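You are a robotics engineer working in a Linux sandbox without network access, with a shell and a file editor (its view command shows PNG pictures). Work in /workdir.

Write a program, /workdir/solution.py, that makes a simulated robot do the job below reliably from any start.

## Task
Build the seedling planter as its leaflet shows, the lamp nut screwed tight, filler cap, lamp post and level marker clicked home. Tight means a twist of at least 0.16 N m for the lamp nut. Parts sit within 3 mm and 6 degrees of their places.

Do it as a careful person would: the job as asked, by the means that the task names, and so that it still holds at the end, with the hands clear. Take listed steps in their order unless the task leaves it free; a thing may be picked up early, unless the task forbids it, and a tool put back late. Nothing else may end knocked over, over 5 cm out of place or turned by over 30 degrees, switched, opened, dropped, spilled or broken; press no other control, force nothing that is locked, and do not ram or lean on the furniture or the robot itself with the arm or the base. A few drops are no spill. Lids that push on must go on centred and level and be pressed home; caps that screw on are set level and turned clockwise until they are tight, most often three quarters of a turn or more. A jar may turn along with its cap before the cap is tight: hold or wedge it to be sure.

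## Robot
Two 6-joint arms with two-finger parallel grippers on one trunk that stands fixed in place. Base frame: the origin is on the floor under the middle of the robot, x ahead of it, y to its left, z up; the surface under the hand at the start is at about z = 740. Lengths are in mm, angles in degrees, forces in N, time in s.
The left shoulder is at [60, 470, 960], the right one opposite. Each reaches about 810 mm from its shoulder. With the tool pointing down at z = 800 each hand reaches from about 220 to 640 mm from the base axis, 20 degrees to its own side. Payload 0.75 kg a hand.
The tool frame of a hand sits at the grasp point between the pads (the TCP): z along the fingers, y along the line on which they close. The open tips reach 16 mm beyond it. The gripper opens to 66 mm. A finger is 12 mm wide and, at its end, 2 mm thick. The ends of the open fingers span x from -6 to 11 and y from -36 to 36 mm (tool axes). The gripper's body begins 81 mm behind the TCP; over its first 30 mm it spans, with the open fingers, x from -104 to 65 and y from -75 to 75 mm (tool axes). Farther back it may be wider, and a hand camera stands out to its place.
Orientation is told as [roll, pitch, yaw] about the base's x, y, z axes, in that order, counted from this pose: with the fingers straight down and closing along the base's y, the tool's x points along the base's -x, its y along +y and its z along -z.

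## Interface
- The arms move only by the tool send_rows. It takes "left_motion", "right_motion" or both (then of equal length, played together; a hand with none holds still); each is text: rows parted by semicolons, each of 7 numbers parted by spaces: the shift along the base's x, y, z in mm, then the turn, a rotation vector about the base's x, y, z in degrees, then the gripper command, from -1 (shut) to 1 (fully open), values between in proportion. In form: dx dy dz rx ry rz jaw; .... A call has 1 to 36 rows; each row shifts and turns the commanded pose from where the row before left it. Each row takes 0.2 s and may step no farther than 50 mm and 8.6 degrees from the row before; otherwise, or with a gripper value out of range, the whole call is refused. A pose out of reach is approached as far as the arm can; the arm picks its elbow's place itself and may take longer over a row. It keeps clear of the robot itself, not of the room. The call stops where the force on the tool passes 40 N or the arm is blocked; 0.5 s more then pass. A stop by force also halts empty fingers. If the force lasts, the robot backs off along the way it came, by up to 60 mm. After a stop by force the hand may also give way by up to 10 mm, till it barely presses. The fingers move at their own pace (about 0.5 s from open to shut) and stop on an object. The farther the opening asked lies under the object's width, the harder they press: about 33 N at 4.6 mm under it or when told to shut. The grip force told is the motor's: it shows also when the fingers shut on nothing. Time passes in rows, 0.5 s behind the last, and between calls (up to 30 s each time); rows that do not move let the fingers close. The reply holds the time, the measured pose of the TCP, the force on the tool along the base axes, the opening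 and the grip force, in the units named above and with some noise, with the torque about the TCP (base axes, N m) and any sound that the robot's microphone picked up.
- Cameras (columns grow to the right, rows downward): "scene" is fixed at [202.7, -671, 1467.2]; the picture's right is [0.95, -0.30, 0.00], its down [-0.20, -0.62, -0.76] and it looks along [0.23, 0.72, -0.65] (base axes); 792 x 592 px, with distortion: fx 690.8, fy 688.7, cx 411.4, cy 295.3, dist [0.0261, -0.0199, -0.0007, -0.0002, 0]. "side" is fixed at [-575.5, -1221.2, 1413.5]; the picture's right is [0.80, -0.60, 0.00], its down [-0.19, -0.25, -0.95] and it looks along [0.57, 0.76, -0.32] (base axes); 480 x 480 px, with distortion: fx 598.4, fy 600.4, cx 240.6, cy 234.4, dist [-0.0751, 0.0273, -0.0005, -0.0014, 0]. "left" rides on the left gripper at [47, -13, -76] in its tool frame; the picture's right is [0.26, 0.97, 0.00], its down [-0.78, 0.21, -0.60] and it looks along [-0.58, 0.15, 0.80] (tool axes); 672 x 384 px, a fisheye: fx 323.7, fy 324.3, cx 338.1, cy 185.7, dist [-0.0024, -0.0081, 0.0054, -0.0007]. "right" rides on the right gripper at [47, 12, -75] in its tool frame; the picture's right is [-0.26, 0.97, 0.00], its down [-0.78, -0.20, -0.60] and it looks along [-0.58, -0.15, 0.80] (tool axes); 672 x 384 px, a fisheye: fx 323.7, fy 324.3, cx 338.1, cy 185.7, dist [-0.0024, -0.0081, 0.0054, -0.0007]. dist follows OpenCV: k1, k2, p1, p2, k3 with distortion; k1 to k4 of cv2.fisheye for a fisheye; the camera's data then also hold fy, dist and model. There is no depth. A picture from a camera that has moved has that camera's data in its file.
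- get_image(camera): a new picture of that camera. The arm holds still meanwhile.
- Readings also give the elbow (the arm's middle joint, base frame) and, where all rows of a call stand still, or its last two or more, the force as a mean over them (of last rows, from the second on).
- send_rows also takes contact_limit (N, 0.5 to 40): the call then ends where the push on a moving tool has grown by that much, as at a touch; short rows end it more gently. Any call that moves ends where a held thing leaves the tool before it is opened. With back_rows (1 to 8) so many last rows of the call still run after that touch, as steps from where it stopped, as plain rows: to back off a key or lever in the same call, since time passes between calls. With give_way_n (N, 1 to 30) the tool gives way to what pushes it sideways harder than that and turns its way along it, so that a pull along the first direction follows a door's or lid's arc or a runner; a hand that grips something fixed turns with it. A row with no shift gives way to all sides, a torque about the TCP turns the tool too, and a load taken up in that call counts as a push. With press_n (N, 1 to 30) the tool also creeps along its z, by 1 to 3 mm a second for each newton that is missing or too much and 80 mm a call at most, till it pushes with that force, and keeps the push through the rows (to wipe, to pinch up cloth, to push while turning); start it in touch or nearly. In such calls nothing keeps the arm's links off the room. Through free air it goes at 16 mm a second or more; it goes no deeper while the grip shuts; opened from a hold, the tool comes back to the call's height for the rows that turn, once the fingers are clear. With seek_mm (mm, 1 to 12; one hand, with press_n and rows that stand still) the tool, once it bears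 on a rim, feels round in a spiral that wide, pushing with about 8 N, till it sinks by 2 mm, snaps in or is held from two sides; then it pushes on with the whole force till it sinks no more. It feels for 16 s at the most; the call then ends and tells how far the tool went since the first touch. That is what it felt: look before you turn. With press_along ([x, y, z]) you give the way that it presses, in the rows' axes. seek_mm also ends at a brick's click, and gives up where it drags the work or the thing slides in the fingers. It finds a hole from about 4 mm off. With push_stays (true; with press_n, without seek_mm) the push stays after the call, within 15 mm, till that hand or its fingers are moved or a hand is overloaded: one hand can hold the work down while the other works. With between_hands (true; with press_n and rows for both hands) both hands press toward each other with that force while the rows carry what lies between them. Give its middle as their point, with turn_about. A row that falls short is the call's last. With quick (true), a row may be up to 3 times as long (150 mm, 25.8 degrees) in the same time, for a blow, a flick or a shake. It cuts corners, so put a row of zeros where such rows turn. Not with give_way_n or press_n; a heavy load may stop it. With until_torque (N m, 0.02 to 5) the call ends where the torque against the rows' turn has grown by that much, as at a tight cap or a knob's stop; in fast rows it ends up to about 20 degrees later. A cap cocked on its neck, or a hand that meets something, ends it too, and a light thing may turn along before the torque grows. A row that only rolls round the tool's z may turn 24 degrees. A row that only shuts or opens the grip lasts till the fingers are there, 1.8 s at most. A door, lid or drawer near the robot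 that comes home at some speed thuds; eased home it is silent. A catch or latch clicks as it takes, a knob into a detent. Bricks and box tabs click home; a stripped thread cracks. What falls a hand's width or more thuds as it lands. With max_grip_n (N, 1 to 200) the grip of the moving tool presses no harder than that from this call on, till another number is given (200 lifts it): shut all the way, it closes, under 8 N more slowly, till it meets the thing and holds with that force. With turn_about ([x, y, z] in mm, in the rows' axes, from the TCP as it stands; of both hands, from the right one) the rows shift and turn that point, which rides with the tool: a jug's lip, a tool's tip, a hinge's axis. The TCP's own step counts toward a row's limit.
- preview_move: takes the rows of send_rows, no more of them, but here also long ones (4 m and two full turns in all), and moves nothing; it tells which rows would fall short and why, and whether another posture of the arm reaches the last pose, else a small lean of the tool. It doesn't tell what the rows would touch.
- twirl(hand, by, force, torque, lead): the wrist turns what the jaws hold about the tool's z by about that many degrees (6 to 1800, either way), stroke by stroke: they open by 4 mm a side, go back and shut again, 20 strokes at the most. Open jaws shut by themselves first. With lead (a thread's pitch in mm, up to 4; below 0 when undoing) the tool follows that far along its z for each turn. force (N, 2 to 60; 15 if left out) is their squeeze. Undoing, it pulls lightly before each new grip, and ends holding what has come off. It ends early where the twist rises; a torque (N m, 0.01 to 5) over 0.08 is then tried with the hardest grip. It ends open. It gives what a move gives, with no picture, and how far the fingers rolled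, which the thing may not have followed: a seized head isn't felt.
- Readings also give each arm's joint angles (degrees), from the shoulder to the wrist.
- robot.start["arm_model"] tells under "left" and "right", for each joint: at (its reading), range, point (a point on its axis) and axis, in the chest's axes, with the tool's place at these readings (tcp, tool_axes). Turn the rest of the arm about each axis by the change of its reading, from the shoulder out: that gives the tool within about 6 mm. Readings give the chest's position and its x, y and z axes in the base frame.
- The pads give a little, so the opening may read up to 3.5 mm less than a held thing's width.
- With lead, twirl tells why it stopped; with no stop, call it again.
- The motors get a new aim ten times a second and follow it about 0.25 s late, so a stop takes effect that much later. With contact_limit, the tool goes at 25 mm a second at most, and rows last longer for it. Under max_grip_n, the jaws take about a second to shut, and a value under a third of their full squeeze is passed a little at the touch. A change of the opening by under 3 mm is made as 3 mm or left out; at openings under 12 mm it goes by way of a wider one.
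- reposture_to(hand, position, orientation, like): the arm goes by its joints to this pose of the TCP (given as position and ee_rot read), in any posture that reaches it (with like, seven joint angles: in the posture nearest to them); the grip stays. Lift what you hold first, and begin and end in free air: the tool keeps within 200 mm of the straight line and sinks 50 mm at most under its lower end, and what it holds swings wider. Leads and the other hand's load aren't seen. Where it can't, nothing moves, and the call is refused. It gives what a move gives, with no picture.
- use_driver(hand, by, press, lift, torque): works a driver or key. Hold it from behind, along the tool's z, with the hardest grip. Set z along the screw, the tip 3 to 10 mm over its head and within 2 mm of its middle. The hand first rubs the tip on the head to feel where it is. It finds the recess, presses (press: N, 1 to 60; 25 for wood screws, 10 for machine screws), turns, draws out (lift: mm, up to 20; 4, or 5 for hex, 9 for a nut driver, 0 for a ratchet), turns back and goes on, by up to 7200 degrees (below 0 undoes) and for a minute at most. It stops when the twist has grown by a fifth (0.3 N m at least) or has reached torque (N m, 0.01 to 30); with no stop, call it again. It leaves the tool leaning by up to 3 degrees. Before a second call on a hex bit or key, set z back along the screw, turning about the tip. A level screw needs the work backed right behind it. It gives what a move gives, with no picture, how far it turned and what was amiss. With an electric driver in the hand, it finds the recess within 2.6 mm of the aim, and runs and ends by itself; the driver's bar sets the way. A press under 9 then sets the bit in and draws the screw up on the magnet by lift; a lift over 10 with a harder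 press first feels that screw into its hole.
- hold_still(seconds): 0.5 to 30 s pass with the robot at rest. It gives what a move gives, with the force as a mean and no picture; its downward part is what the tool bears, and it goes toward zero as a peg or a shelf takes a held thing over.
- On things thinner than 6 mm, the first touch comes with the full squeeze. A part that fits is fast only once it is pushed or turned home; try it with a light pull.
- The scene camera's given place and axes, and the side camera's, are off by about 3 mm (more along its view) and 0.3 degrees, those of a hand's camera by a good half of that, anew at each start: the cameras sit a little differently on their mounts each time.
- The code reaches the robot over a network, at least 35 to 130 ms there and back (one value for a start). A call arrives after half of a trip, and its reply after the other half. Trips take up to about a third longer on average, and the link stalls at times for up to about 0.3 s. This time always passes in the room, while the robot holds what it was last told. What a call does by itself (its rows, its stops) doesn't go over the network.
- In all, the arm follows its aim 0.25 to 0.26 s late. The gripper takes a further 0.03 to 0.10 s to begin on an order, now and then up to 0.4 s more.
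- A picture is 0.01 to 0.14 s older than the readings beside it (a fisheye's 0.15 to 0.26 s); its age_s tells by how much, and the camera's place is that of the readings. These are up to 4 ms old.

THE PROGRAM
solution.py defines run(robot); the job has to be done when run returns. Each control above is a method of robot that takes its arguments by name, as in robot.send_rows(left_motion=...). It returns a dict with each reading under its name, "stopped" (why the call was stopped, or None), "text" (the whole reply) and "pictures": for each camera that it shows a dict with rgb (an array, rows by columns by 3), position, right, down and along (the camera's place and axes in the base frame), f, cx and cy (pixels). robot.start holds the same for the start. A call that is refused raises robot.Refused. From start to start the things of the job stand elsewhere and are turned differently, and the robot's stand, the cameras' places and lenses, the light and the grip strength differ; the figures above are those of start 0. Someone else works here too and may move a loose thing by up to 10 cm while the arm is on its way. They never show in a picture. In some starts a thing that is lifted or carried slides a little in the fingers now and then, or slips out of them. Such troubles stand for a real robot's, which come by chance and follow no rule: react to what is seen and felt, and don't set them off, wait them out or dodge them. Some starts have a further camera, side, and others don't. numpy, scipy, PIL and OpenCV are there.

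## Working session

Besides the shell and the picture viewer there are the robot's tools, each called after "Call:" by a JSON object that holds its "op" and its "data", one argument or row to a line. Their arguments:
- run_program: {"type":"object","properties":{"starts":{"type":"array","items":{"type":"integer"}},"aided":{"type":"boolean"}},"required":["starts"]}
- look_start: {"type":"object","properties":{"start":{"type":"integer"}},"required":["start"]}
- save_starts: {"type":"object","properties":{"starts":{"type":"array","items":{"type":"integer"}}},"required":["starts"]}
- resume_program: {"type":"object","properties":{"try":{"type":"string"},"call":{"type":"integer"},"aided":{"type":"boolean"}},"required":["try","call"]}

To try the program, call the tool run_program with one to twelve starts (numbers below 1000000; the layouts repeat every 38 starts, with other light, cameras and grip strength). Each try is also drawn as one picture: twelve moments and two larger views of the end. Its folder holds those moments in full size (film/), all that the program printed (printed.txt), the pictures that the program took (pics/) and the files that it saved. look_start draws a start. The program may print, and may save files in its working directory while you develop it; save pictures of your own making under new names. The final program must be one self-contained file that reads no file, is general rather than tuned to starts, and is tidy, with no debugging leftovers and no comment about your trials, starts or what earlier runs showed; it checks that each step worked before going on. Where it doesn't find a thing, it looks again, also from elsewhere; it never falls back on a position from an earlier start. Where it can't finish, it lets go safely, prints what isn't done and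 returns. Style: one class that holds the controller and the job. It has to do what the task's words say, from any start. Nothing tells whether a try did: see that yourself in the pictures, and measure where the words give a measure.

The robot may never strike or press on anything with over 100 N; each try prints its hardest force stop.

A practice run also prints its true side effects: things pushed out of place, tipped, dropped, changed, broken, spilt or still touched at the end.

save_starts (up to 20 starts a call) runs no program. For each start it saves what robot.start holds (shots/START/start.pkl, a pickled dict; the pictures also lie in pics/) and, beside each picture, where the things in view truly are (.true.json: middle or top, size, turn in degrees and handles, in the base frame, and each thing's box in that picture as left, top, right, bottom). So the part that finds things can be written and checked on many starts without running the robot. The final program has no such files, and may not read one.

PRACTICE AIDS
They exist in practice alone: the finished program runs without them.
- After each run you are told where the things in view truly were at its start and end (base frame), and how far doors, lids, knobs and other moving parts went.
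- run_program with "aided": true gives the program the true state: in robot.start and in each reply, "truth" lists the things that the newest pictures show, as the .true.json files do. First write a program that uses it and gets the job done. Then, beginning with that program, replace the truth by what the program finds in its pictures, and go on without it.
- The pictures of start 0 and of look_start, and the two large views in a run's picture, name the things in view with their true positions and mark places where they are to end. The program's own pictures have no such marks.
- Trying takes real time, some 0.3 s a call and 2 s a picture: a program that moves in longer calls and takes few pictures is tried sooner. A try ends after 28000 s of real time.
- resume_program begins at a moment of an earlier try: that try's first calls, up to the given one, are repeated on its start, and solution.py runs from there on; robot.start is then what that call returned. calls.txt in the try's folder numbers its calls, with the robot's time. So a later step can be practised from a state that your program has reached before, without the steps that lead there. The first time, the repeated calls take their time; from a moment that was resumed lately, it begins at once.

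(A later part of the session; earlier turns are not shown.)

```bash
cd /workdir && wc -l src/*.py && cat build.sh && cat src/1_geo.py src/2_eye.py
```

```text
  248 src/1_geo.py
  280 src/2_eye.py
  245 src/3_models.py
  417 src/4_class.py
  171 src/5_plan.py
  474 src/6_job.py
 1835 total
#!/bin/sh
cd /workdir && cat src/[0-9]_*.py > planter.py
"""Builds the seedling planter with two soft arms and their hand cameras.

Models of the parts are fitted to the edges in the hand cameras' pictures. One Kalman filter holds the
parts' poses and the errors of the arms' readings. The arms are driven in joint space, ahead of their
friction. Lengths are in mm; angles are in radians, but yaw and tilt are in degrees.
"""
import itertools
import math
from types import SimpleNamespace as Bag

import cv2
import numpy as np
from scipy.linalg import block_diag
from scipy.spatial.transform import Rotation

TABLE = 740.0
DEGREE = math.pi / 180
UP = np.array([0.0, 0.0, 1.0])
QUADRANTS = np.array([(-1, -1), (-1, 1), (1, -1), (1, 1)])


# ---------------------------------------------------------------- poses

def skew(v):
    return np.array([[0, -v[2], v[1]], [v[2], 0, -v[0]], [-v[1], v[0], 0]])


def turn(v):
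    """Rotation matrix of a rotation vector."""
    return cv2.Rodrigues(np.array(v, float))[0]


def frame(p=(0, 0, 0), R=None):
    T = np.eye(4)
    T[:3, 3] = p
    if R is not None:
        T[:3, :3] = R
    return T


def upright(x, y, z=TABLE, yaw=0.0):
    return frame((x, y, z), turn((0, 0, yaw * DEGREE)))


def nudge(v):
    """The pose of a shift and a rotation vector."""
    return frame(v[:3], turn(v[3:]))


def inverse(T):
    return frame(-T[:3, :3].T @ T[:3, 3], T[:3, :3].T)


def difference(A, B):
    """The nudge that leads from pose A to pose B, in A's axes."""
    T = inverse(A) @ B
    return np.r_[T[:3, 3], Rotation.from_matrix(T[:3, :3]).as_rotvec()]


def adjoint(T):
    """Carries a small nudge from T's frame to its parent's."""
    A = np.zeros((6, 6))
    A[:3, :3] = A[3:, 3:] = T[:3, :3]
    A[:3, 3:] = skew(T[:3, 3]) @ T[:3, :3]
    return A


def apply(T, P):
    return np.asarray(P, float) @ T[:3, :3].T + T[:3, 3]


def norm(v):
    return np.linalg.norm(v, axis=-1)


def unit(v):
    return v / (norm(v)[..., None] + 1e-12)


def yaw_of(T):
    return math.atan2(T[1, 0], T[0, 0]) / DEGREE


def lean_of(T):
    """The angle between a pose's z and its parent's, in degrees."""
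    return math.acos(np.clip(T[2, 2], -1, 1)) / DEGREE


def wrap(angle, period=360.0):
    return (angle + period / 2) % period - period / 2


def pointing(yaw, tilt):
    """The tool's orientation, its fingers swung from straight down toward yaw by tilt."""
    return frame(R=turn((0, 0, yaw * DEGREE)) @ turn((0, (180 - tilt) * DEGREE, 0)))


# ---------------------------------------------------------------- shapes

# Per colour: log brightness, log red/blue and log greenness, each against the table top; then their spreads.
COLOURS = ['table', 'white', 'black', 'brown', 'blue', 'red', 'green', 'clear', 'wood', 'steel']
TINTS = np.array([(-0.1, 0, 0), (0.25, 0.24, -0.015), (-1.15, 0.08, -0.01), (-0.8, 0.6, -0.01), (-0.4, -0.85, 0.07),
                  (-0.4, 1.25, -0.45), (-0.3, -0.03, 0.19), (-0.05, 0.11, 0.012), (-0.2, 0.9, 0.05),
                  (-0.15, 0.08, -0.01)])
SPREADS = np.array([(0.3, 0.032, 0.018), (0.3, 0.05, 0.022), (0.35, 0.09, 0.05), (0.35, 0.15, 0.045), (0.35, 0.3, 0.08),
                    (0.4, 0.35, 0.2), (0.4, 0.08, 0.07), (0.25, 0.035, 0.02), (0.35, 0.2, 0.06), (0.3, 0.04, 0.02)])
STEEL = COLOURS.index('steel')
TO_TINT = np.array([(1 / 3, 1 / 3, 1 / 3), (1, 0, -1), (-0.5, 1, -0.5)], np.float32)


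def lathe(colour, profile, at=(0, 0), core=(0, 0)):
    """A body, or with colour None a hollow: a rising profile of (radius, height, bevel) swept round a rectangle."""
    profile = np.array([(*row, 0)[:3] for row in profile], float)
    at, core = np.array(at, float), np.array(core, float)
    half = core + profile[:, 0].max()
    return Bag(colour=colour, profile=profile, at=at, core=core,
               lo=np.r_[at - half, profile[0, 1]], hi=np.r_[at + half, profile[-1, 1]])


def rod(colour, radius, z, at=(0, 0), bevel=0.0):
    return lathe(colour, [(radius, z[0]), (radius, z[1], bevel)], at)


def block(colour, half, z, at=(0, 0), bevel=0.0):
    corner = max(bevel, 0.2)
    return lathe(colour, [(corner, z[0], bevel), (corner, z[1], bevel)], at, np.subtract(half, corner))


def filled(parts, P):
    """For each point the number (from 1) of the part that it lies in, else 0."""
    out = np.zeros(P.shape[:-1], int)
    x, y, z = P[..., 0], P[..., 1], P[..., 2]
    for i, part in enumerate(parts):
        lo, hi = part.lo, part.hi
        hit = (z > lo[2]) & (z < hi[2]) & (x > lo[0]) & (x < hi[0]) & (y > lo[1]) & (y < hi[1])
        off = np.maximum(abs(np.c_[x[hit], y[hit]] - part.at) - part.core, 0)
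        hit[hit] = np.hypot(*off.T) < np.interp(z[hit], part.profile[:, 1], part.profile[:, 0])
        out[hit] = i + 1 if part.colour else 0
    return out


def distance(parts, P):
    """About how far each point lies outside the parts; hollows are open upward."""
    out = np.full(len(P), np.inf)
    for part in parts:
        off = abs(P[:, :2] - part.at) - part.core
        side = np.hypot(*np.maximum(off, 0).T) + np.minimum(off.max(1), 0) - part.profile[:, 0].max()
        below = part.lo[2] - P[:, 2]
        if part.colour:
            end = np.maximum(below, P[:, 2] - part.hi[2])
            out = np.minimum(out, np.hypot(np.maximum(side, 0), np.maximum(end, 0)) + np.clip(side, end, None).clip(None, 0))
        else:
            out = np.maximum(out, -np.maximum(side, below))
    return out


def ring(part, radius):
    """Points round a part at that radius from its core, and their outward directions."""
    t = np.linspace(0, 2 * np.pi, int(np.clip(radius * 4.5, 20, 44)) * (radius > 2.5), endpoint=False) + 0.05
    out = [np.c_[np.cos(t), np.sin(t)]]
    points = [np.sign(out[0]) * part.core]
    for a, b in ((0, 1), (1, 0)):
        n = int(min(part.core[b] / 1.2, 12 + part.core[b] / 5))
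        along = np.outer((np.arange(n) * 2 + 1 - n) / max(n, 1), np.eye(2)[b] * part.core)
        for side in (-1, 1):
            out.append(np.tile(np.eye(2)[a] * side, (n, 1)))
            points.append(out[-1] * part.core + along)
    out = np.vstack(out)
    return part.at + np.vstack(points) + radius * out, out


def shape(*parts, bulk=()):
    """A thing's model: its parts, those of their edges that lie on its surface, and their flanks; bulk is only kept clear of."""
    edges, flanks = [], []
    for i, part in enumerate(parts):
        rz = part.profile[:, :2]
        steps = np.diff(np.vstack([[-1, rz[0, 1]], rz, [-1, rz[-1, 1]]]), axis=0)
        faces = unit(np.c_[steps[:, 1], -steps[:, 0]])
        for k, (radius, z, bevel) in enumerate(part.profile):
            P, out = ring(part, radius)
            one = np.ones((len(P), 1))
            if faces[k] @ faces[k + 1] < 0.9:
                edges.append(np.c_[P, z * one, out * faces[k, 0], one * faces[k, 1],
                                   out * faces[k + 1, 0], one * faces[k + 1, 1], bevel * one])
            if k and part.colour and steps[k, 1] > 4:
                free = rz[k - 1, 1] + part.profile[k - 1, 2], z - bevel
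                n = int(min((free[1] - free[0]) / 2.2, 30)) + 1
                for height in np.linspace(*free, 2 * n + 1)[1::2]:
                    for corner in np.unique(QUADRANTS * np.sign(part.core), axis=0):
                        flanks.append([*(part.at + corner * part.core), np.interp(height, rz[:, 1], rz[:, 0]), height,
                                       *faces[k], *corner, i])
    E = np.vstack(edges)
    around = QUADRANTS[:, :1] * E[:, None, 3:6] + QUADRANTS[:, 1:] * E[:, None, 6:9]
    inside = filled(parts, E[:, None, :3] + 0.3 * around)
    colours = np.array([0] + [COLOURS.index(p.colour or 'table') for p in parts])
    count = (inside > 0).sum(1)
    seam = (count == 3) & np.array([len(set(c)) > 2 for c in colours[inside]])
    keep = (count == 1) | seam
    E, inside, seam = E[keep], inside[keep], seam[keep]
    signs = np.where(seam[:, None], QUADRANTS[inside.argmin(1)], -QUADRANTS[inside.argmax(1)])
    lo, hi = np.min([p.lo for p in parts], 0), np.max([p.hi for p in parts], 0)
    return Bag(parts=parts, solids=(*parts, *bulk), colours=colours, lo=lo, hi=hi, middle=(lo + hi) / 2, size=norm(hi - lo) / 2,
               P=E[:, :3], n1=E[:, 3:6] * signs[:, :1], n2=E[:, 6:9] * signs[:, 1:], bevel=E[:, 9] * ~seam, seam=seam,
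               part=inside.max(1), flanks=np.tile(flanks, (2, 1)))


def obstacle(model, pose):
    return model, inverse(pose), apply(pose, model.middle)


def contour(model, eye):
    """The model's edges as seen from eye (in its own frame), hidden ones included."""
    view = unit(eye - model.P)
    a, b = (model.n1 * view).sum(1), (model.n2 * view).sum(1)
    outline = (a * b < 0) & ~model.seam
    across = unit(np.cross(np.cross(model.n1, model.n2), view))
    middle = unit(model.n1 + model.n2)
    across *= np.where((across * middle).sum(1) < 0, -1, 1)[:, None]
    bulge = np.where(outline[:, None], across, middle)
    P = model.P + model.bevel[:, None] * (bulge - model.n1 - model.n2)
    x, y, r, z, nr, nz, cx, cy, part = model.flanks.T
    cos = (r + nz / nr * (z - eye[2])) / (np.hypot(eye[0] - x, eye[1] - y) + 1e-6)
    t = np.arctan2(eye[1] - y, eye[0] - x) + np.arccos(np.clip(cos, -1, 1)) * np.repeat([-1, 1], len(x) // 2)
    c, s = np.cos(t), np.sin(t)
    normal = np.c_[nr * c, nr * s, nz]
    crease = (np.minimum(a, b) > 0.06) & (model.bevel < 1.6)
    return Bag(P=np.vstack([P, np.c_[x + r * c, y + r * s, z]]), across=np.vstack([across, normal]),
               lift=np.vstack([0.6 * bulge + 0.5 * model.bevel[:, None] * middle, 0.6 * normal]),
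               outline=np.r_[outline, np.ones(len(x), bool)], part=np.r_[model.part, part.astype(int) + 1],
               seen=np.r_[outline | crease, (abs(cos) < 0.97) & (c * cx >= 0) & (s * cy >= 0)])


def pierced(model, A, B):
    """For the lines from the points A to B: the first part of the model that each meets (from 1), else 0."""
    d = B - A + 1e-9
    t0, t1 = (model.lo - A) / d, (model.hi - A) / d
    near = np.clip(np.minimum(t0, t1).max(1), 0, 1)
    far = np.clip(np.maximum(t0, t1).min(1), 0, 1)
    hit = np.flatnonzero(far > near)
    out = np.zeros(len(A), int)
    if len(hit):
        n = int(np.clip(model.size, 20, 56))
        t = near[hit, None] + (far - near)[hit, None] * ((np.arange(n) + 0.5) / n) ** 1.3
        inside = filled(model.parts, A[hit, None] + t[..., None] * d[hit, None])
        out[hit] = inside[np.arange(len(hit)), (inside > 0).argmax(1)]
    return out


# ---------------------------------------------------------------- pictures

MOUNT = frame((47.23, -12.4, -75.65), Rotation.from_matrix(
    [[0.256, -0.7758, -0.5767], [0.9667, 0.2054, 0.1527], [0, -0.5966, 0.8025]]).as_matrix())
MOUNTS = {'left': MOUNT, 'right': np.diag([1, -1, 1, 1.0]) @ MOUNT @ np.diag([-1, 1, 1, 1.0])}
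# A finger in the tool's frame, y counted outward from its pad: two convex hulls, and three sharp edges.
FINGER_HULLS = [np.array([(-1.2, 0, 16), (9, 0, 16.3), (-1.2, 2.4, 16), (8.5, 2.4, 16), (-28, 7.5, -60), (22, 6, -47),
                          (21.5, 26, -45), (-28, 26, -60), (22, 6, -66), (22, 26, -66)]),
                np.array([(x, y, z) for y in (4.5, 25.5)
                          for x, z in ((22, -43), (29, -46), (32, -51), (31, -57), (24, -61), (22, -72), (0, -66))])]
FINGER_EDGES = [((-2.39, 0.32, 12.6), (-20.83, 5.38, -39), 30), ((9.28, 3.83, 12.5), (16.47, 18.31, -22.5), 24),
                ((7.8, 0.13, 16.23), (1.2, 0, 15.97), 8)]


def project(pic, P):
    """Pixels of points given in the fisheye camera's frame."""
    k = pic.dist
    r = np.hypot(P[..., 0], P[..., 1]) + 1e-9
    t = np.minimum(np.arctan2(r, P[..., 2]), 1.6)
    t2 = t * t
    bent = t * (1 + t2 * (k[0] + t2 * (k[1] + t2 * (k[2] + t2 * k[3]))))
    return P[..., :2] * (bent / r)[..., None] * pic.focal + pic.centre


def rays(pic, uv):
    """Unit rays of pixels, in the camera's frame."""
    m = (uv - pic.centre) / pic.focal
    for _ in range(3):
        t = norm(m)[:, None] + 1e-9
        P = np.c_[m * np.sin(t) / t, np.cos(t)]
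        m = m + (uv - project(pic, P)) / pic.focal
    return P


def pixels(pic, uv):
    """Rows and columns of the nearest pixels."""
    height, width = pic.free.shape
    return (uv[..., 1] + 0.5).astype(int).clip(0, height - 1), (uv[..., 0] + 0.5).astype(int).clip(0, width - 1)


def picture(data, mount, gap):
    """A hand camera's reply, with the pixels that neither the fingers nor the lens's rim hide."""
    rgb = np.asarray(data['rgb']) + np.float32(3)
    pic = Bag(rgb=rgb, focal=np.array([data['f'], data['fy']]), centre=np.array([data['cx'], data['cy']]),
              dist=np.array(data['dist']))
    rows, columns = np.indices(rgb.shape[:2])
    mask = (np.hypot(columns - pic.centre[0], rows - pic.centre[1]) > 345).astype(np.uint8)
    mask[[0, -1]] = mask[:, [0, -1]] = 1
    t = np.linspace(0, 1, 7)[:, None, None, None]
    for side in (1, -1):
        for hull in FINGER_HULLS:
            P = apply(inverse(mount), (hull + [0, gap / 2, 0]) * [1, side, 1])
            lines = project(pic, P[:, None] + t * (P - P[:, None])).round().astype(np.int32)
            for a, b, c in itertools.combinations(range(len(P)), 3):
                cv2.fillPoly(mask, [np.vstack([lines[:, a, b], lines[:, b, c], lines[:, c, a]])], 1)
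    pic.free = cv2.dilate(mask, np.ones((7, 7), np.uint8)) == 0
    return pic


def table_colour(pic, about, reach):
    """Log brightness, redness and greenness of the lit table top, sought within reach of about; None if little is seen."""
    tint = np.log(cv2.GaussianBlur(pic.rgb, (0, 0), 1.5)[pic.free][::3]) @ TO_TINT.T
    tint = tint[(abs(tint[:, 1] - about[1]) < reach) & (abs(tint[:, 2] - about[2]) < 0.06) & (tint[:, 0] > 3.9)]
    if len(tint) < 2500:
        return None
    counts, bins = np.histogram(tint[:, 1], 45, (-0.55, -0.1))
    tint = tint[abs(tint[:, 1] - bins[np.convolve(counts, np.ones(5), 'same').argmax()] - 0.005) < 0.04]
    return np.median(tint[tint[:, 0] >= np.median(tint[:, 0])], 0) if len(tint) else None


def develop(pic, table):
    """Adds the picture's colours, balanced on the table top, and each pixel's chance of being each colour."""
    rgb = pic.rgb / np.float32(np.exp(np.linalg.solve(TO_TINT, table)))
    pic.linear = cv2.GaussianBlur(rgb, (0, 0), 0.7) @ TO_TINT.T
    tint = cv2.split(np.log(cv2.GaussianBlur(rgb, (0, 0), 1.1)) @ TO_TINT.T)
    odds = np.zeros((len(COLOURS), *pic.free.shape), np.float32)
    for i in range(STEEL):
        miss = sum(((layer - float(m)) / float(s)) ** 2 for layer, m, s in zip(tint, TINTS[i], SPREADS[i]))
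        odds[i] = 1 / float(SPREADS[i].prod()) / np.square(np.square(1 + miss / 10) * (1 + miss / 10))
    pic.chance = odds / (odds.sum(0) + 0.5)
    pic.chance[STEEL] = pic.chance[COLOURS.index('white')] + pic.chance[COLOURS.index('clear')]


def visible_edges(pic, model, pose, others=()):
    """The seen edges of a model at pose (camera's frame) and the colours on both sides; others are (model, pose)."""
    eye = inverse(pose)[:3, 3]
    c = contour(model, eye)
    uv = project(pic, apply(pose, c.P))
    start = c.P + c.lift
    bare = np.flatnonzero(c.seen)
    bare = bare[pierced(model, start[bare], eye) == 0]
    i = bare[pic.free[pixels(pic, uv[bare])]]
    end = start + 300 * unit(c.P - eye)
    behind = np.zeros(len(start), int)
    for other, place in others:
        there = inverse(place) @ pose
        i = i[pierced(other, apply(there, start[i]), apply(there, eye)) == 0]
        hit = other.colours[pierced(other, apply(there, start[i]), apply(there, end[i]))]
        behind[i] = np.where(hit > 0, hit, behind[i])
    hit = model.colours[pierced(model, start[i], end[i])]
    inner, outer = model.colours[c.part[i]], np.where(hit > 0, hit, behind[i])
    return placed(pic, pose, Bag(P=c.P[i], across=c.across[i], inner=inner, outer=outer, outline=c.outline[i],
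                                 border=c.outline[i] & (inner != outer), share=len(i) / max(len(bare), 1)))


def placed(pic, pose, edges):
    """Gives edges their pixels and normals at pose, and how far each moves along its normal with a nudge of the pose."""
    P, across = apply(pose, edges.P), edges.across @ pose[:3, :3].T
    edges.uv = project(pic, P)
    slope = (project(pic, P[:, None] + 0.01 * np.eye(3)) - edges.uv[:, None]) / 0.01
    along = np.einsum('nij,ni->nj', slope, np.cross(across, P))
    normal = unit(np.c_[-along[:, 1], along[:, 0]])
    edges.normal = normal * np.sign(np.einsum('nij,ni,nj->n', slope, across, normal))[:, None]
    moves = np.einsum('nij,nj->ni', slope, edges.normal) @ pose[:3, :3]
    edges.moves = np.c_[moves, np.cross(edges.P, moves)]
    return edges


def find_edges(pic, edges, reach):
    """How far along its normal each edge truly lies (pixels), and how clear it is (0 to 1)."""
    steps = np.arange(-reach - 1.5, reach + 1.6, 0.5)
    side = np.c_[-edges.normal[:, 1], edges.normal[:, 0]][:, None]
    spots = edges.uv[:, None] + steps[:, None] * edges.normal[:, None]
    line = sum(cv2.remap(pic.linear, (spots + k * side).astype(np.float32), None, cv2.INTER_LINEAR,
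                         borderMode=cv2.BORDER_REPLICATE) for k in (-1.2, 0, 1.2)) / 3
    drop = line[:, :-4] - line[:, 4:]
    light = np.exp(TINTS[:, :1])
    colours = np.c_[light, light * TINTS[:, 1:]]
    key = unit((colours[edges.inner] - colours[edges.outer]) * [0.12, 0.6, 1]) * [0.3, 0.8, 1]
    plain = ~edges.border | (edges.inner == STEEL)
    # Among other parts the shade washes colours out, so there the step in brightness counts by itself too.
    shaded = 0.2 * drop[..., 0] * np.sign(key[:, :1]) * (edges.outer[:, None] > 0)
    strength = np.where(plain[:, None], 0.25 * abs(drop[..., 0]), np.maximum((drop * key[:, None]).sum(2), shaded))
    a, b, c = strength[:, :-2], strength[:, 1:-1], strength[:, 2:]
    score = ((b >= a) & (b > c)) * np.clip(b, 0, 0.06) * np.exp(-0.5 * (steps[3:-3] / (0.6 * reach)) ** 2)
    rows, best = np.arange(len(score)), score.argmax(1)
    a, b, c = a[rows, best], b[rows, best], c[rows, best]
    offset = steps[3:-3][best] + 0.25 * np.clip((a - c) / (a - 2 * b + c - 1e-9), -1, 1)
    return offset, (score[rows, best] > 0) * np.clip((b - 0.008) / 0.04, 0, 1) * np.where(plain, 0.5, 1)


def contrast(pic, edges, chosen, shifts, depth):
    """For each shift (pixels): how well the chosen edges part their own colour from the rest, from -1 to 1."""
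    i = np.flatnonzero(chosen & (edges.inner != STEEL))
    i = i[::len(i) // 90 + 1]
    inside, outside = (pixels(pic, edges.uv[i] + shifts[:, None] + k * depth * edges.normal[i]) for k in (-1, 1))
    step = pic.chance[(edges.inner[i], *inside)] - pic.chance[(edges.inner[i], *outside)]
    return (step * pic.free[inside] * pic.free[outside]).sum(1) / max(len(i), 1)


def fit(pic, model, pose, spread, others=()):
    """Fits a model to the picture from pose (camera's frame), whose nudge has the covariance spread.

    Gives the pose found, what the picture alone tells about a nudge of it, and how well it fits; None if out of view.
    """
    edges = visible_edges(pic, model, pose, others)
    if edges.border.sum() < 10:
        return None
    doubt = 3 * np.sqrt(((edges.moves @ spread) * edges.moves).sum(1).max())
    move = np.zeros(6)
    if doubt > 4:
        steps = np.linspace(-1, 1, 2 * int(min(doubt, 18)) + 1) * min(doubt, 70)
        shifts = np.stack(np.meshgrid(steps, steps), -1).reshape(-1, 2)
        score = contrast(pic, edges, edges.border, shifts, 1 + steps[1] - steps[0]) - 0.15 * (norm(shifts) / doubt) ** 2
        weighted = edges.moves.T * 5 / len(edges.P)
        move = spread @ np.linalg.solve(np.eye(6) + weighted @ edges.moves @ spread,
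                                        weighted @ edges.normal @ shifts[score.argmax()])
    first = min(doubt, 4 + 40 * model.size / norm(apply(pose, model.middle)), 14)
    for k, reach in enumerate([r for r in (14, 10, 7, 5) if r <= first] + [4, 3, 2, 2]):
        found = pose @ nudge(move)
        if doubt > 4 and (k == 0 or reach == 3):
            edges = visible_edges(pic, model, found, others)
            if edges.border.sum() < 10:
                return None
        offset, clear = find_edges(pic, placed(pic, found, edges), reach)
        weight = clear / (1 + (3 * offset / reach) ** 2) ** 2 / max(0.5, reach / 3) ** 2
        # The last column lets the whole outline swell, as blur and errors of the model make it seem to.
        swell = edges.outline * (0.25 + 0.1 * norm(edges.moves[:, :3]))
        moves = np.c_[edges.moves, swell]
        sums = (moves.T * weight) @ np.c_[moves, offset]
        sums = sums[:6] - np.outer(sums[:6, 6], sums[6]) / (sums[6, 6] + 1)
        weights, pull = sums[:, :6], sums[:, 7]
        move = spread @ np.linalg.solve(np.eye(6) + weights @ spread, pull + weights @ move)
    close = (abs(offset) < 0.8 + 0.25 * norm(edges.moves[:, :3])) & (clear > 0.1)
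    # Borders in the shade of other parts may not show, so those against the table can vouch for the fit alone.
    score, support, parting = max((close[chosen].mean() + max(parting, 0) / 2, close[chosen].mean(), parting)
                                  for chosen in (edges.border, edges.border & (edges.outer == 0))
                                  if chosen.sum() >= min(20, edges.border.sum())
                                  for parting in contrast(pic, edges, chosen, np.zeros((1, 2)), 2.5))
    return Bag(pose=found, weights=weights, pull=pull, edges=edges, count=edges.border.sum(), share=edges.share,
               support=support, contrast=parting, score=score, hits=(close & (abs(offset) < 1)).sum())


def fit_mount(pic, mount, gap):
    """The camera's true pose on the tool, from the open fingers' edges in its picture."""
    P = np.vstack([np.linspace(a, b, n) for a, b, n in FINGER_EDGES])
    along = np.vstack([np.tile(np.subtract(b, a), (n, 1)) for a, b, n in FINGER_EDGES])
    P, along, out = (np.vstack([v, v * [1, -1, 1]]) for v in (P + [0, gap / 2, 0], along, P - [4, 2, 0]))
    across = np.cross(along, P - mount[:3, 3])
    black = np.full(len(P), COLOURS.index('black'))
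    edges = Bag(P=P, across=unit(across * (across * out).sum(1)[:, None]), inner=black, outer=0 * black, border=black > 0)
    prior = np.diag(np.array([1.5, 1.5, 1.8, 0.002, 0.002, 0.002]) ** -2.0)
    move = np.zeros(6)
    for reach in (16, 14, 10, 6, 4, 3, 2, 2):
        found = mount @ nudge(move)
        offset, clear = find_edges(pic, placed(pic, inverse(found), edges), reach)
        moves = -edges.moves @ adjoint(found)
        weighted = moves.T * clear / (1 + (2 * offset / reach) ** 2) ** 2 / max(0.7, reach / 4) ** 2
        move = move + np.linalg.solve(weighted @ moves + prior, weighted @ offset - prior @ move)
    return mount @ nudge(move)


def silhouette(pic, model, pose):
    """About the pixels that a model covers at pose (camera's frame), with a margin."""
    covered, uv = np.zeros(pic.free.shape, np.uint8), project(pic, apply(pose, model.P)).astype(np.int32)
    for part in np.unique(model.part):
        cv2.fillConvexPoly(covered, cv2.convexHull(uv[model.part == part]), 1)
    return cv2.dilate(covered, np.ones((5, 5), np.uint8)) > 0


def grain(pic):
    """The direction of the edge at each pixel, as a doubled angle, so that it is the same in any light."""
    level = np.log(cv2.GaussianBlur(pic.rgb, (0, 0), 1.2) + np.float32(8))
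    slope = cv2.Sobel(level, -1, 1, 0) + 1j * cv2.Sobel(level, -1, 0, 1)
    doubled = (slope * slope).sum(2) / ((abs(slope) ** 2).sum(2) + 0.15)
    return np.dstack([doubled.real, doubled.imag]).astype(np.float32)


def unmoved(before, now):
    """Whether a patch of an earlier picture's grain fits the present grain best where it was."""
    fits = cv2.matchTemplate(np.pad(now, ((12, 12), (12, 12), (0, 0))), before, cv2.TM_CCORR)
    return fits[11:14, 11:14].max() >= max(fits.max(), 0.35 * (before ** 2).sum())


def patches(pic, camera, chance, height, cell, swell):
    """The likely pixels, cast onto a level plane: the middles of the cells of each connected patch."""
    rows, columns = np.nonzero(cv2.blur(chance, (3, 3))[::2, ::2] > 0.55)
    sight = rays(pic, 2.0 * np.c_[columns, rows]) @ camera[:3, :3].T
    sight = sight[sight[:, 2] < -0.3]
    spots = camera[:2, 3] + sight[:, :2] * ((height - camera[2, 3]) / sight[:, 2:])
    grid = np.zeros((np.ptp(WORK_AREA, axis=0) // cell + 1).astype(int), np.uint8)
    grid[tuple(((spots[within(spots, WORK_AREA)] - WORK_AREA[0]) // cell).astype(int).T)] = 1
    count, labels = cv2.connectedComponents(cv2.dilate(grid, np.ones((2 * swell + 1,) * 2, np.uint8)))
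    return [(np.argwhere(labels == k) + 0.5) * cell + WORK_AREA[0] for k in range(1, count)
            if 0.15 < grid[labels == k].sum() / 100]


def guesses(pic, camera, model, rests, unknown):
    """Poses on the table, the likeliest first, at which the model's outline would bound its colours among unknown."""
    body = model.parts[0]
    seed, size = (body.lo + body.hi) / 2, norm(body.hi - body.lo) / 2
    cell = np.clip(min(size / 10, (body.hi - body.lo)[0] / 4), 2, 9)
    own = pic.chance[np.unique(model.colours)[1:]].sum(0)
    found = []
    for spots in patches(pic, camera, pic.chance[model.colours[1]] * unknown, apply(rests[0], seed)[2], cell, 2):
        spots = spots[::len(spots) // 900 + 1]
        for rest in rests:
            shifts = np.c_[spots - apply(rest, seed)[:2], np.zeros(len(spots))]
            eye = apply(inverse(rest), camera[:3, 3] - np.median(shifts, 0))
            c = contour(model, eye)
            i = np.flatnonzero(c.outline & c.seen & ((model.colours[c.part] != STEEL) | (c.part == 1)))
            i = i[::len(i) // 90 + 1]
            start, sight = c.P[i] + c.lift[i], 300 * unit(c.P[i] - eye)
            i = i[pierced(model, start, start - sight) + pierced(model, start, start + sight) == 0]
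            inside, outside = (pixels(pic, project(pic, apply(inverse(camera), shifts[:, None] + apply(rest, P))))
                               for P in (c.P[i] - cell * c.across[i], c.P[i] + cell * c.across[i]))
            step = np.where(pic.free[inside] & pic.free[outside], own[inside] * unknown[inside] - own[outside], 0.15)
            score = step.sum(1) / max(len(i), 1)
            found += [(score[k], frame(shifts[k]) @ rest) for k in np.argsort(-score)[:40] if score[k] > 0.3]
    poses = []
    for _, pose in sorted(found, key=lambda entry: -entry[0]):
        if all(norm(apply(pose, seed) - apply(p, seed)) > size or np.trace(p[:3, :3].T @ pose[:3, :3]) < 0.9 for p in poses):
            poses.append(pose)
    return poses[:6]


def within(P, area):
    return ((P[..., :2] > area[0]) & (P[..., :2] < area[1])).all(-1)
```

```bash
cd /workdir && cat src/3_models.py
```

```text
# ---------------------------------------------------------------- the kit

WORK_AREA = np.array([(235, -490), (860, 650)])
HOLES = [(x, -22) for x in (-105, -35, 35, 105)]
STEM, NECK, FENCE, SOCKET = (105, 30), (-105, 30), (-45, 28.2), (0, 78.2)


def on_side(foot, top):
    """The pose of a thing that lies on two points (radius, height) of its profile."""
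    slope = math.atan2(top[0] - foot[0], top[1] - foot[1])
    return frame((-top[1] / 2, 0, foot[0] * math.cos(slope) - foot[1] * math.sin(slope)), turn((0, math.pi / 2 - slope, 0)))


def kind(parts, grips, fold=24, count=1, drop=0, sure=1.0, fallen=(), squeeze=200, holder=(), bulk=()):
    """A kind of part: it looks the same fold times in a turn, and a fit that scores sure is taken to be it.

    Its grips, the best first, are (pinch point, the tool's possible yaws, width); they press with no more than squeeze.
    It is let go drop above its seat. At first it stands in its holder, if it has one; later it may rest in other ways.
    """
    parked = frame(-parts[0].lo[2] * UP) if holder else STANDING
    return Bag(model=shape(*parts, bulk=bulk), standing=shape(*holder, *parts, bulk=bulk), grips=grips, fold=fold, count=count,
               drop=drop, sure=sure, squeeze=squeeze, parked=parked, rests=[*fallen, *[parked] * len(holder)])


ANY, ALONG, ACROSS = range(0, 360, 15), (0, 180), (90, 270)
STANDING = np.eye(4)
HOLDER = block('wood', (21.7, 21.7), (0, 30))
KINDS = {
    'trough': kind([lathe('green', [(10.1, 0, 4.5), (10.7, 62, 2.4)], core=(134.1, 49.1)),
                    block('green', (17.7, 19.5), (0, 62), (0, 76.5)),
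                    lathe(None, [(5.7, 6), (5.7, 62, 2.4)], core=(134.1, 49.1)), block(None, (8.3, 8.3), (20, 62), SOCKET),
                    block('black', (19.15, 15.1), (6, 12.5), FENCE), block(None, (17.95, 13.9), (6, 12.5), FENCE),
                    rod('black', 17.6, (6, 16), STEM), rod(None, 16.5, (6, 16), STEM)],
                   [((142.3, -10, 48), ACROSS, 6), ((-112, -57.3, 48), ALONG, 6), ((0, -57.3, 48), ALONG, 6)], fold=1, sure=1.1),
    'deck': kind([block('white', (145, 59.2), (7, 10.5)), block('white', (26, 6), (8, 33.5), (0, 19.8), 1.5),
                  rod('white', 13.3, (9, 22.7), NECK), rod(None, 10.2, (7, 22.7), NECK), rod(None, 5.2, (7, 10.5), STEM),
                  *[rod(None, 17.4, (7, 10.5), at) for at in HOLES]], [((0, 19.8, 20), ALONG, 12)], fold=1, sure=1.1),
    'head': kind([block('white', (11, 40), (0, 18.3), (0, -50)), block('white', (13.9, 13.9), (0, 22.3)),
                  block(None, (8.3, 8.3), (0, 22.3)), block('white', (124.8, 23), (0, 18.3), (0, -100), 3.8)],
                 [((0, 0, 11), [270], 28), ((0, 0, 11), [90], 28)], fold=1, sure=1.1),
    'post': kind([block('steel', (7.95, 7.95), (5, 175)), block('black', (11.6, 11.6), (149.7, 155)),
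                  rod('steel', 2.7, (174, 189), bevel=0.5)], [((0, 0, 166), ALONG + ACROSS, 16)], fold=4, sure=0.85,
                 fallen=[on_side((7.95, 5), (11.6, 149.7))], holder=[HOLDER]),
    'pump': kind([block('black', (17, 13), (0, 24.6), bevel=1.5), rod('blue', 6.9, (24.6, 50), bevel=1)],
                 [((0, 0, 18), ACROSS, 34), ((0, 0, 18), ALONG, 26), ((0, 0, 37), ANY, 14)], fold=2,
                 fallen=[on_side((17, 0), (17, 25)), on_side((13, 0), (13, 25)) @ upright(0, 0, 0, 90)]),
    'pot': kind([lathe('black', [(14, 0), (17.2, 32)]), rod('black', 20.1, (32, 41), bevel=0.3),
                 lathe(None, [(12, 3), (14.7, 41)])], [((0, 0, 37), ANY, 40)], count=4, drop=4,
                fallen=[on_side((14, 0), (20.1, 32))]),
    'plug': kind([lathe('brown', [(11.5, 0), (14.6, 50)])], [((0, 0, 43), ANY, 29)], count=4, drop=5,
                 fallen=[on_side((11.5, 0), (14.6, 50))], bulk=[rod('green', 9, (50, 61))]),
    'dome': kind([lathe('clear', [(23, 0), (21.6, 41, 8.5)])], [((0, 0, z), ANY, 45) for z in (24, 29, 33)], count=4,
                 sure=0.6, squeeze=10, fallen=[on_side((23, 0), (21.9, 33))]),
    'float': kind([rod('white', 15, (0, 18.5), bevel=1), lathe('white', [(4.05, 18.5), (4.05, 83), (2.7, 85)])],
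                  [((0, 0, 34), ANY, 8), ((0, 0, 60), ANY, 8)],
                  fallen=[on_side((15, 0), (15, 18)), on_side((15, 18), (4, 83))]),
    'cap': kind([rod('blue', 16.4, (0, 15.7), bevel=1)], [((0, 0, 9.5), ANY, 33)]),
    'nut': kind([lathe('black', [(14.7, 0, 2), (14.7, 16.5, 0.5)])], [((0, 0, 9.5), ANY, 29)], sure=0.85),
    'marker': kind([lathe('red', [(8, 0), (8, 11), (5, 15)])], [((0, 0, 8), ANY, 16)], fallen=[on_side((8, 0), (8, 11))]),
}
ELBOW_ROOM = shape(rod('black', 90, (0, 50)))
LEAFLET = kind([block('white', (150, 212), (-4, 1), (150, 0))], [], fold=1, sure=0.8)
LEAFLET_SLOPE = frame(R=turn((0, -60 * DEGREE, 0)))
# Kept clear of: the robot's stand, the wall, and the part of the table to the right of the kit.
SURROUNDINGS = [obstacle(shape(block('black', half, (0, height))), upright(*at)) for at, half, height in (
    ((23, 0), (160, 700), 95), ((550, 760), (500, 100), 600), ((600, -680), (400, 200), 45))]
WORKPLACES = [upright(x, y, yaw=180) for x, y in ((392, 20), (392, 8), (384, 32), (376, 44), (370, 56))]
PINCH = np.array([4, 0, 11.0])
TILTS = (0, 10, -10, 20, -20, 30, -30, 38, -38, 45, -45, 52, -52)


def fitting(parent, seat, entry, reach=0, lean=0, slack=2, force=0, shake=0, play=5, tilts=TILTS, pinch=PINCH):
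    """How a part goes in: its seat on its parent, how high above it they first meet, and the push that clicks it home.

    It enters leaning by so many degrees, with slack between its leading side and the wall there. That side is reach
    from its axis, below 0 where it goes over a peg. It is shaken down with that force, and may then still lean by play.
    The tool holds it at its point pinch, by one of the tilts.
    """
    return Bag(parent=parent, seat=frame(seat), entry=entry, reach=reach, lean=lean * DEGREE, slack=slack * bool(lean),
               force=force, shake=shake, play=play * DEGREE, tilts=tilts, pinch=pinch)


# The leaflet's steps, in its order.
FITTINGS = {
    'pump': [fitting('trough', (*FENCE, 6), 6.5, 21, 7)],
    'float': [fitting('trough', (*STEM, 6), 10, 15, 7)],
    'deck': [fitting('trough', (0, 0, 56), 28, shake=2, play=1.4)],
    'marker': [fitting('deck', (*STEM, 26.5), 8.5, force=22)],
    'cap': [fitting('deck', (*NECK, 11), 11.7, -16, 7, force=22)],
    'pot': [fitting('deck', (*at, -21.5), 32) for at in HOLES[::-1]],
    'plug': [fitting('deck', (*at, -19.5), 39) for at in HOLES[::-1]],
    'dome': [fitting('deck', (*at, 10.5), 9, -23, 6) for at in HOLES[::-1]],
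    'post': [fitting('trough', (*SOCKET, 26.5), 30.5, 11, 8, 4, force=22, tilts=(0, -38, -45, -52))],
    'head': [fitting('post', (0, 0, 155), 20, -11, 8, 3)],
    'nut': [fitting('post', (0, 0, 182.6), 7.4, tilts=(0,), pinch=np.array([1, 0, 11.0]))],
}
BENEATH = {'plug': 'pot', 'dome': 'plug'}
# Ways to move a thing on the table; the second, by the very fingertips, is for one at the end of the arm's reach.
SHIFTS = [fitting(None, (0, 0, 0), 24, tilts=TILTS + (48, -48, 55, -55)),
          fitting(None, (0, 0, 0), 24, tilts=(48, -48, 52, -52, 55, -55, 58), pinch=PINCH + 7 * UP)]
STROKE, TIGHT = 148 * DEGREE, 0.3
EASY = 6


def towed(start, point, marks):
    """The poses that the trough slides through as a point of it is drawn from mark to mark."""
    route = [start]
    for mark in marks:
        at = apply(route[-1], point)[:2]
        arm, step = at - route[-1][:2, 3], mark - at
        T = upright(0, 0, yaw=yaw_of(route[-1]) + (arm[0] * step[1] - arm[1] * step[0]) / (125 ** 2 + arm @ arm) / DEGREE)
        route.append(frame(np.r_[mark - apply(T, point)[:2], 0]) @ T)
    return route


# ---------------------------------------------------------------- an arm

UPPER_ARM, FOREARM, WRIST = np.array([59.6, 0, 300]), 300.0, 199.8
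FLANGE = np.array([[0, 0, 1], [0, 1, 0], [-1, 0, 0.0]])
LIMITS = np.array([(-160, -98, -64, -168, 8, -170), (160, 69.2, 82, 168, 120, 170)]) * DEGREE
OVERRUN = np.array([10, 2, 2, 5, 3, 4.5]) * DEGREE
COMPLIANCE = np.array([0.27, 0.43, 0.3, 2.0, 0.9, 1.0]) * DEGREE / 1000
FRICTION = np.array([0.13, 1.1, 0.5, 0.2, 0.22, 0.18]) * DEGREE
LOCAL_LAG = np.array([0.04, 0.12, 0.12, 0.08, 0.1, 0.06]) * DEGREE


def forward(shoulder, q):
    """The tool's pose at the joint angles q, and a point on each joint's axis with its direction."""
    upper = turn((0, 0, q[0])) @ turn((0, q[1], 0))
    fore = upper @ turn((0, q[2], 0)) @ turn((q[3], 0, 0))
    hand = fore @ turn((0, q[4], 0)) @ turn((q[5], 0, 0))
    elbow = shoulder + upper @ UPPER_ARM
    wrist = elbow + FOREARM * fore[:, 0]
    return (frame(wrist + WRIST * hand[:, 0], hand @ FLANGE), np.array([shoulder, shoulder, elbow, wrist, wrist, wrist]),
            np.array([UP, upper[:, 1], upper[:, 1], fore[:, 0], fore[:, 1], hand[:, 0]]))


def backward(shoulder, tool):
    """The joint angles of a tool's pose, elbow up; a stretched arm if it is out of reach."""
    x, y, z = tool[:3, 3] - WRIST * tool[:3, 2] - shoulder
    span, upper = math.hypot(x, y, z), math.hypot(*UPPER_ARM)
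    bend = math.acos(max(-1, min(1, (span ** 2 - upper ** 2 - FOREARM ** 2) / (2 * upper * FOREARM))))
    rise = math.atan2(z, math.hypot(x, y)) + math.atan2(FOREARM * math.sin(bend), upper + FOREARM * math.cos(bend))
    crank, swing = math.atan2(UPPER_ARM[2], UPPER_ARM[0]), math.atan2(y, x)
    M = turn((0, rise - bend, 0)) @ turn((0, 0, -swing)) @ tool[:3, :3] @ FLANGE.T
    return np.array([swing, crank - rise, bend - crank, math.atan2(M[1, 0], -M[2, 0]),
                     math.acos(max(-1, min(1, M[0, 0]))), math.atan2(M[0, 1], M[0, 2])])


def torques(points, axes, at, force):
    """The joints' torques (N mm) from a force at a point of the tool."""
    return (axes * np.cross(at - points, force)).sum(1)


def weight_on_joints(shoulder, q):
    """About what the arm's own weight puts on each joint, in N m."""
    tool, points, axes = forward(shoulder, q)
    masses = [(tool[:3, 3] - 110 * tool[:3, 2], 6), (points[3], 3), (points[2], 2)]
    return sum(torques(points, axes, at, -0.008 * UP) * (np.arange(6) < joints) for at, joints in masses)


def lattice(x, y, z, radius):
    """Balls of a radius at all combinations of these coordinates."""
    return np.array([(*p, radius) for p in itertools.product(x, y, z)], float)


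def hand_balls(opening):
    """Balls (x, y, z, radius) in the tool's frame that stand for the hand with its cameras."""
    finger = [lattice(np.linspace(*x, 3), y, [z], radius) for x, y, z, radius in (
        ((-1, 9), (0, 2.4), 16, 0), ((-4, 10.5), (0.8, 5.7), 8, 0.5), ((-7, 12), (1.6, 9), 0, 1),
        ((-11, 15), (2.6, 13), -10, 1), ((-15, 18), (3.5, 17), -20, 1.5), ((-21, 22), (6, 15, 23.5), -35, 2),
        ((-26, 30), (8, 17, 25), -50, 3), ((-20, 20), (30, 40), -59, 4))]
    finger = np.vstack(finger) + [0, opening / 2, 0, 0]
    return np.vstack([finger, finger * [1, -1, 1, 1], lattice((-18, 0, 18), np.linspace(-71, 71, 11), [-89], 8),
                      lattice((28, 45, 62), (-18, 0, 18), (-75, -90), 10),
                      lattice((-35, -55, -75, -96), (-15, 15), (-108, -134), 12),
                      lattice([0], [0], (-125, -150, -175, -200), 42)])


def grasp(point, yaw, tilt, pinch=PINCH):
    """The tool's pose in a thing's frame when it pinches that point."""
    return frame(point) @ pointing(yaw, tilt) @ frame(-pinch)


def swung(base, angle):
    """A held thing's pose in the tool's frame, once it has swung between the fingertips by so many degrees."""
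    return frame(PINCH, turn((0, angle * DEGREE, 0))) @ frame(-PINCH) @ base


def points_of(model, pose, radius=0):
    """Some points of a model's edges and flanks at a pose, as balls."""
    P = np.vstack([model.P, model.flanks[:, [0, 1, 3]]])
    P = apply(pose, P[::len(P) // 200 + 1])
    return np.c_[P, np.full(len(P), radius)]


def lifted(T, rise):
    return frame((0, 0, rise)) @ T


def backed(tool, way):
    """A tool's pose drawn back; a tilted one turns a little steeper, so that the wrist stays bent at full reach."""
    return frame(apply(tool, -way * UP), turn(np.cross(UP, tool[:3, 2]) * way / 500) @ tool[:3, :3])


def lifting(thing, start):
    """The poses that a thing is lifted through. A lying post would swing in the fingers, so it is first raised on its foot."""
    poses = [start]
    if thing.name == 'post' and lean_of(start) > 45:
        foot, axis = np.r_[start[:2, 3] + 5 * start[:2, 2], TABLE], unit(np.cross(start[:3, 2], UP))
        poses = [frame(foot, turn(axis * angle * DEGREE)) @ frame(-foot) @ start for angle in range(0, 73, 18)]
    return poses[1:] + [lifted(poses[-1], 45 if start[2, 3] > TABLE + 3 else 38 if thing.name == 'post' else 22)]


def awkwardness(tool):
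    """A cost for a tilted tool, and for a camera that looks at the fingertips from low down."""
    sight = tool[:3, :3] @ unit(PINCH - MOUNT[:3, 3] * [1, 0, 1])
    return ((180 - lean_of(tool)) / 35) ** 2 + (max(math.acos(-sight[2]) / DEGREE - 42, 0) / 20) ** 2


def straight(start, goal):
    way = difference(start, goal)
    return [start @ nudge(way * share) for share in np.linspace(0, 1, int(norm(way[:3]) / 12) + 2)]


def paced(shoulder, path, fastest=42):
    """The rows along a path of joint angles: slow at both ends, and within a row's limits between."""
    tools = [forward(shoulder, q)[0] for q in path]
    steps = np.array([difference(a, b) for a, b in zip(tools, tools[1:])])
    way = np.r_[0, np.cumsum(np.maximum(norm(steps[:, :3]), 310 * norm(steps[:, 3:])) + 1e-6)]
    marks = [0]
    while marks[-1] < way[-1]:
        marks.append(marks[-1] + min(fastest, 10 + 0.8 * marks[-1], 2.5 + 0.5 * (way[-1] - marks[-1])))
    return np.array([np.interp(marks[1:], way, joint) for joint in path.T]).T


HOVER, STAGE, PICK_SPARE, PLACE_SPARE = 50, 17, 18, 9
# What the arm's error model leaves over, and the least error of a fit.
LOCAL_ERROR = np.array([0.6, 0.6, 0.6, 0.12 * DEGREE, 0.12 * DEGREE, 0.12 * DEGREE])
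FIT_ERROR = np.array([0.15, 0.15, 0.2, 0.15 * DEGREE, 0.15 * DEGREE, 0.1 * DEGREE])
SURVEY = [[(450, 90), (570, 70), (540, 280), (690, 430), (430, 450)], [(450, -40), (570, -30), (540, -210), (690, -320), (420, -330)]]
SEARCH_SPOTS = np.array([(x, y) for y in (60, 260, 480, -140, -340) for x in (340, 520, 700)])
PARKING_SPOTS = np.array([(x, y) for x in range(262, 600, 20) for y in range(-420, 560, 20)])
```

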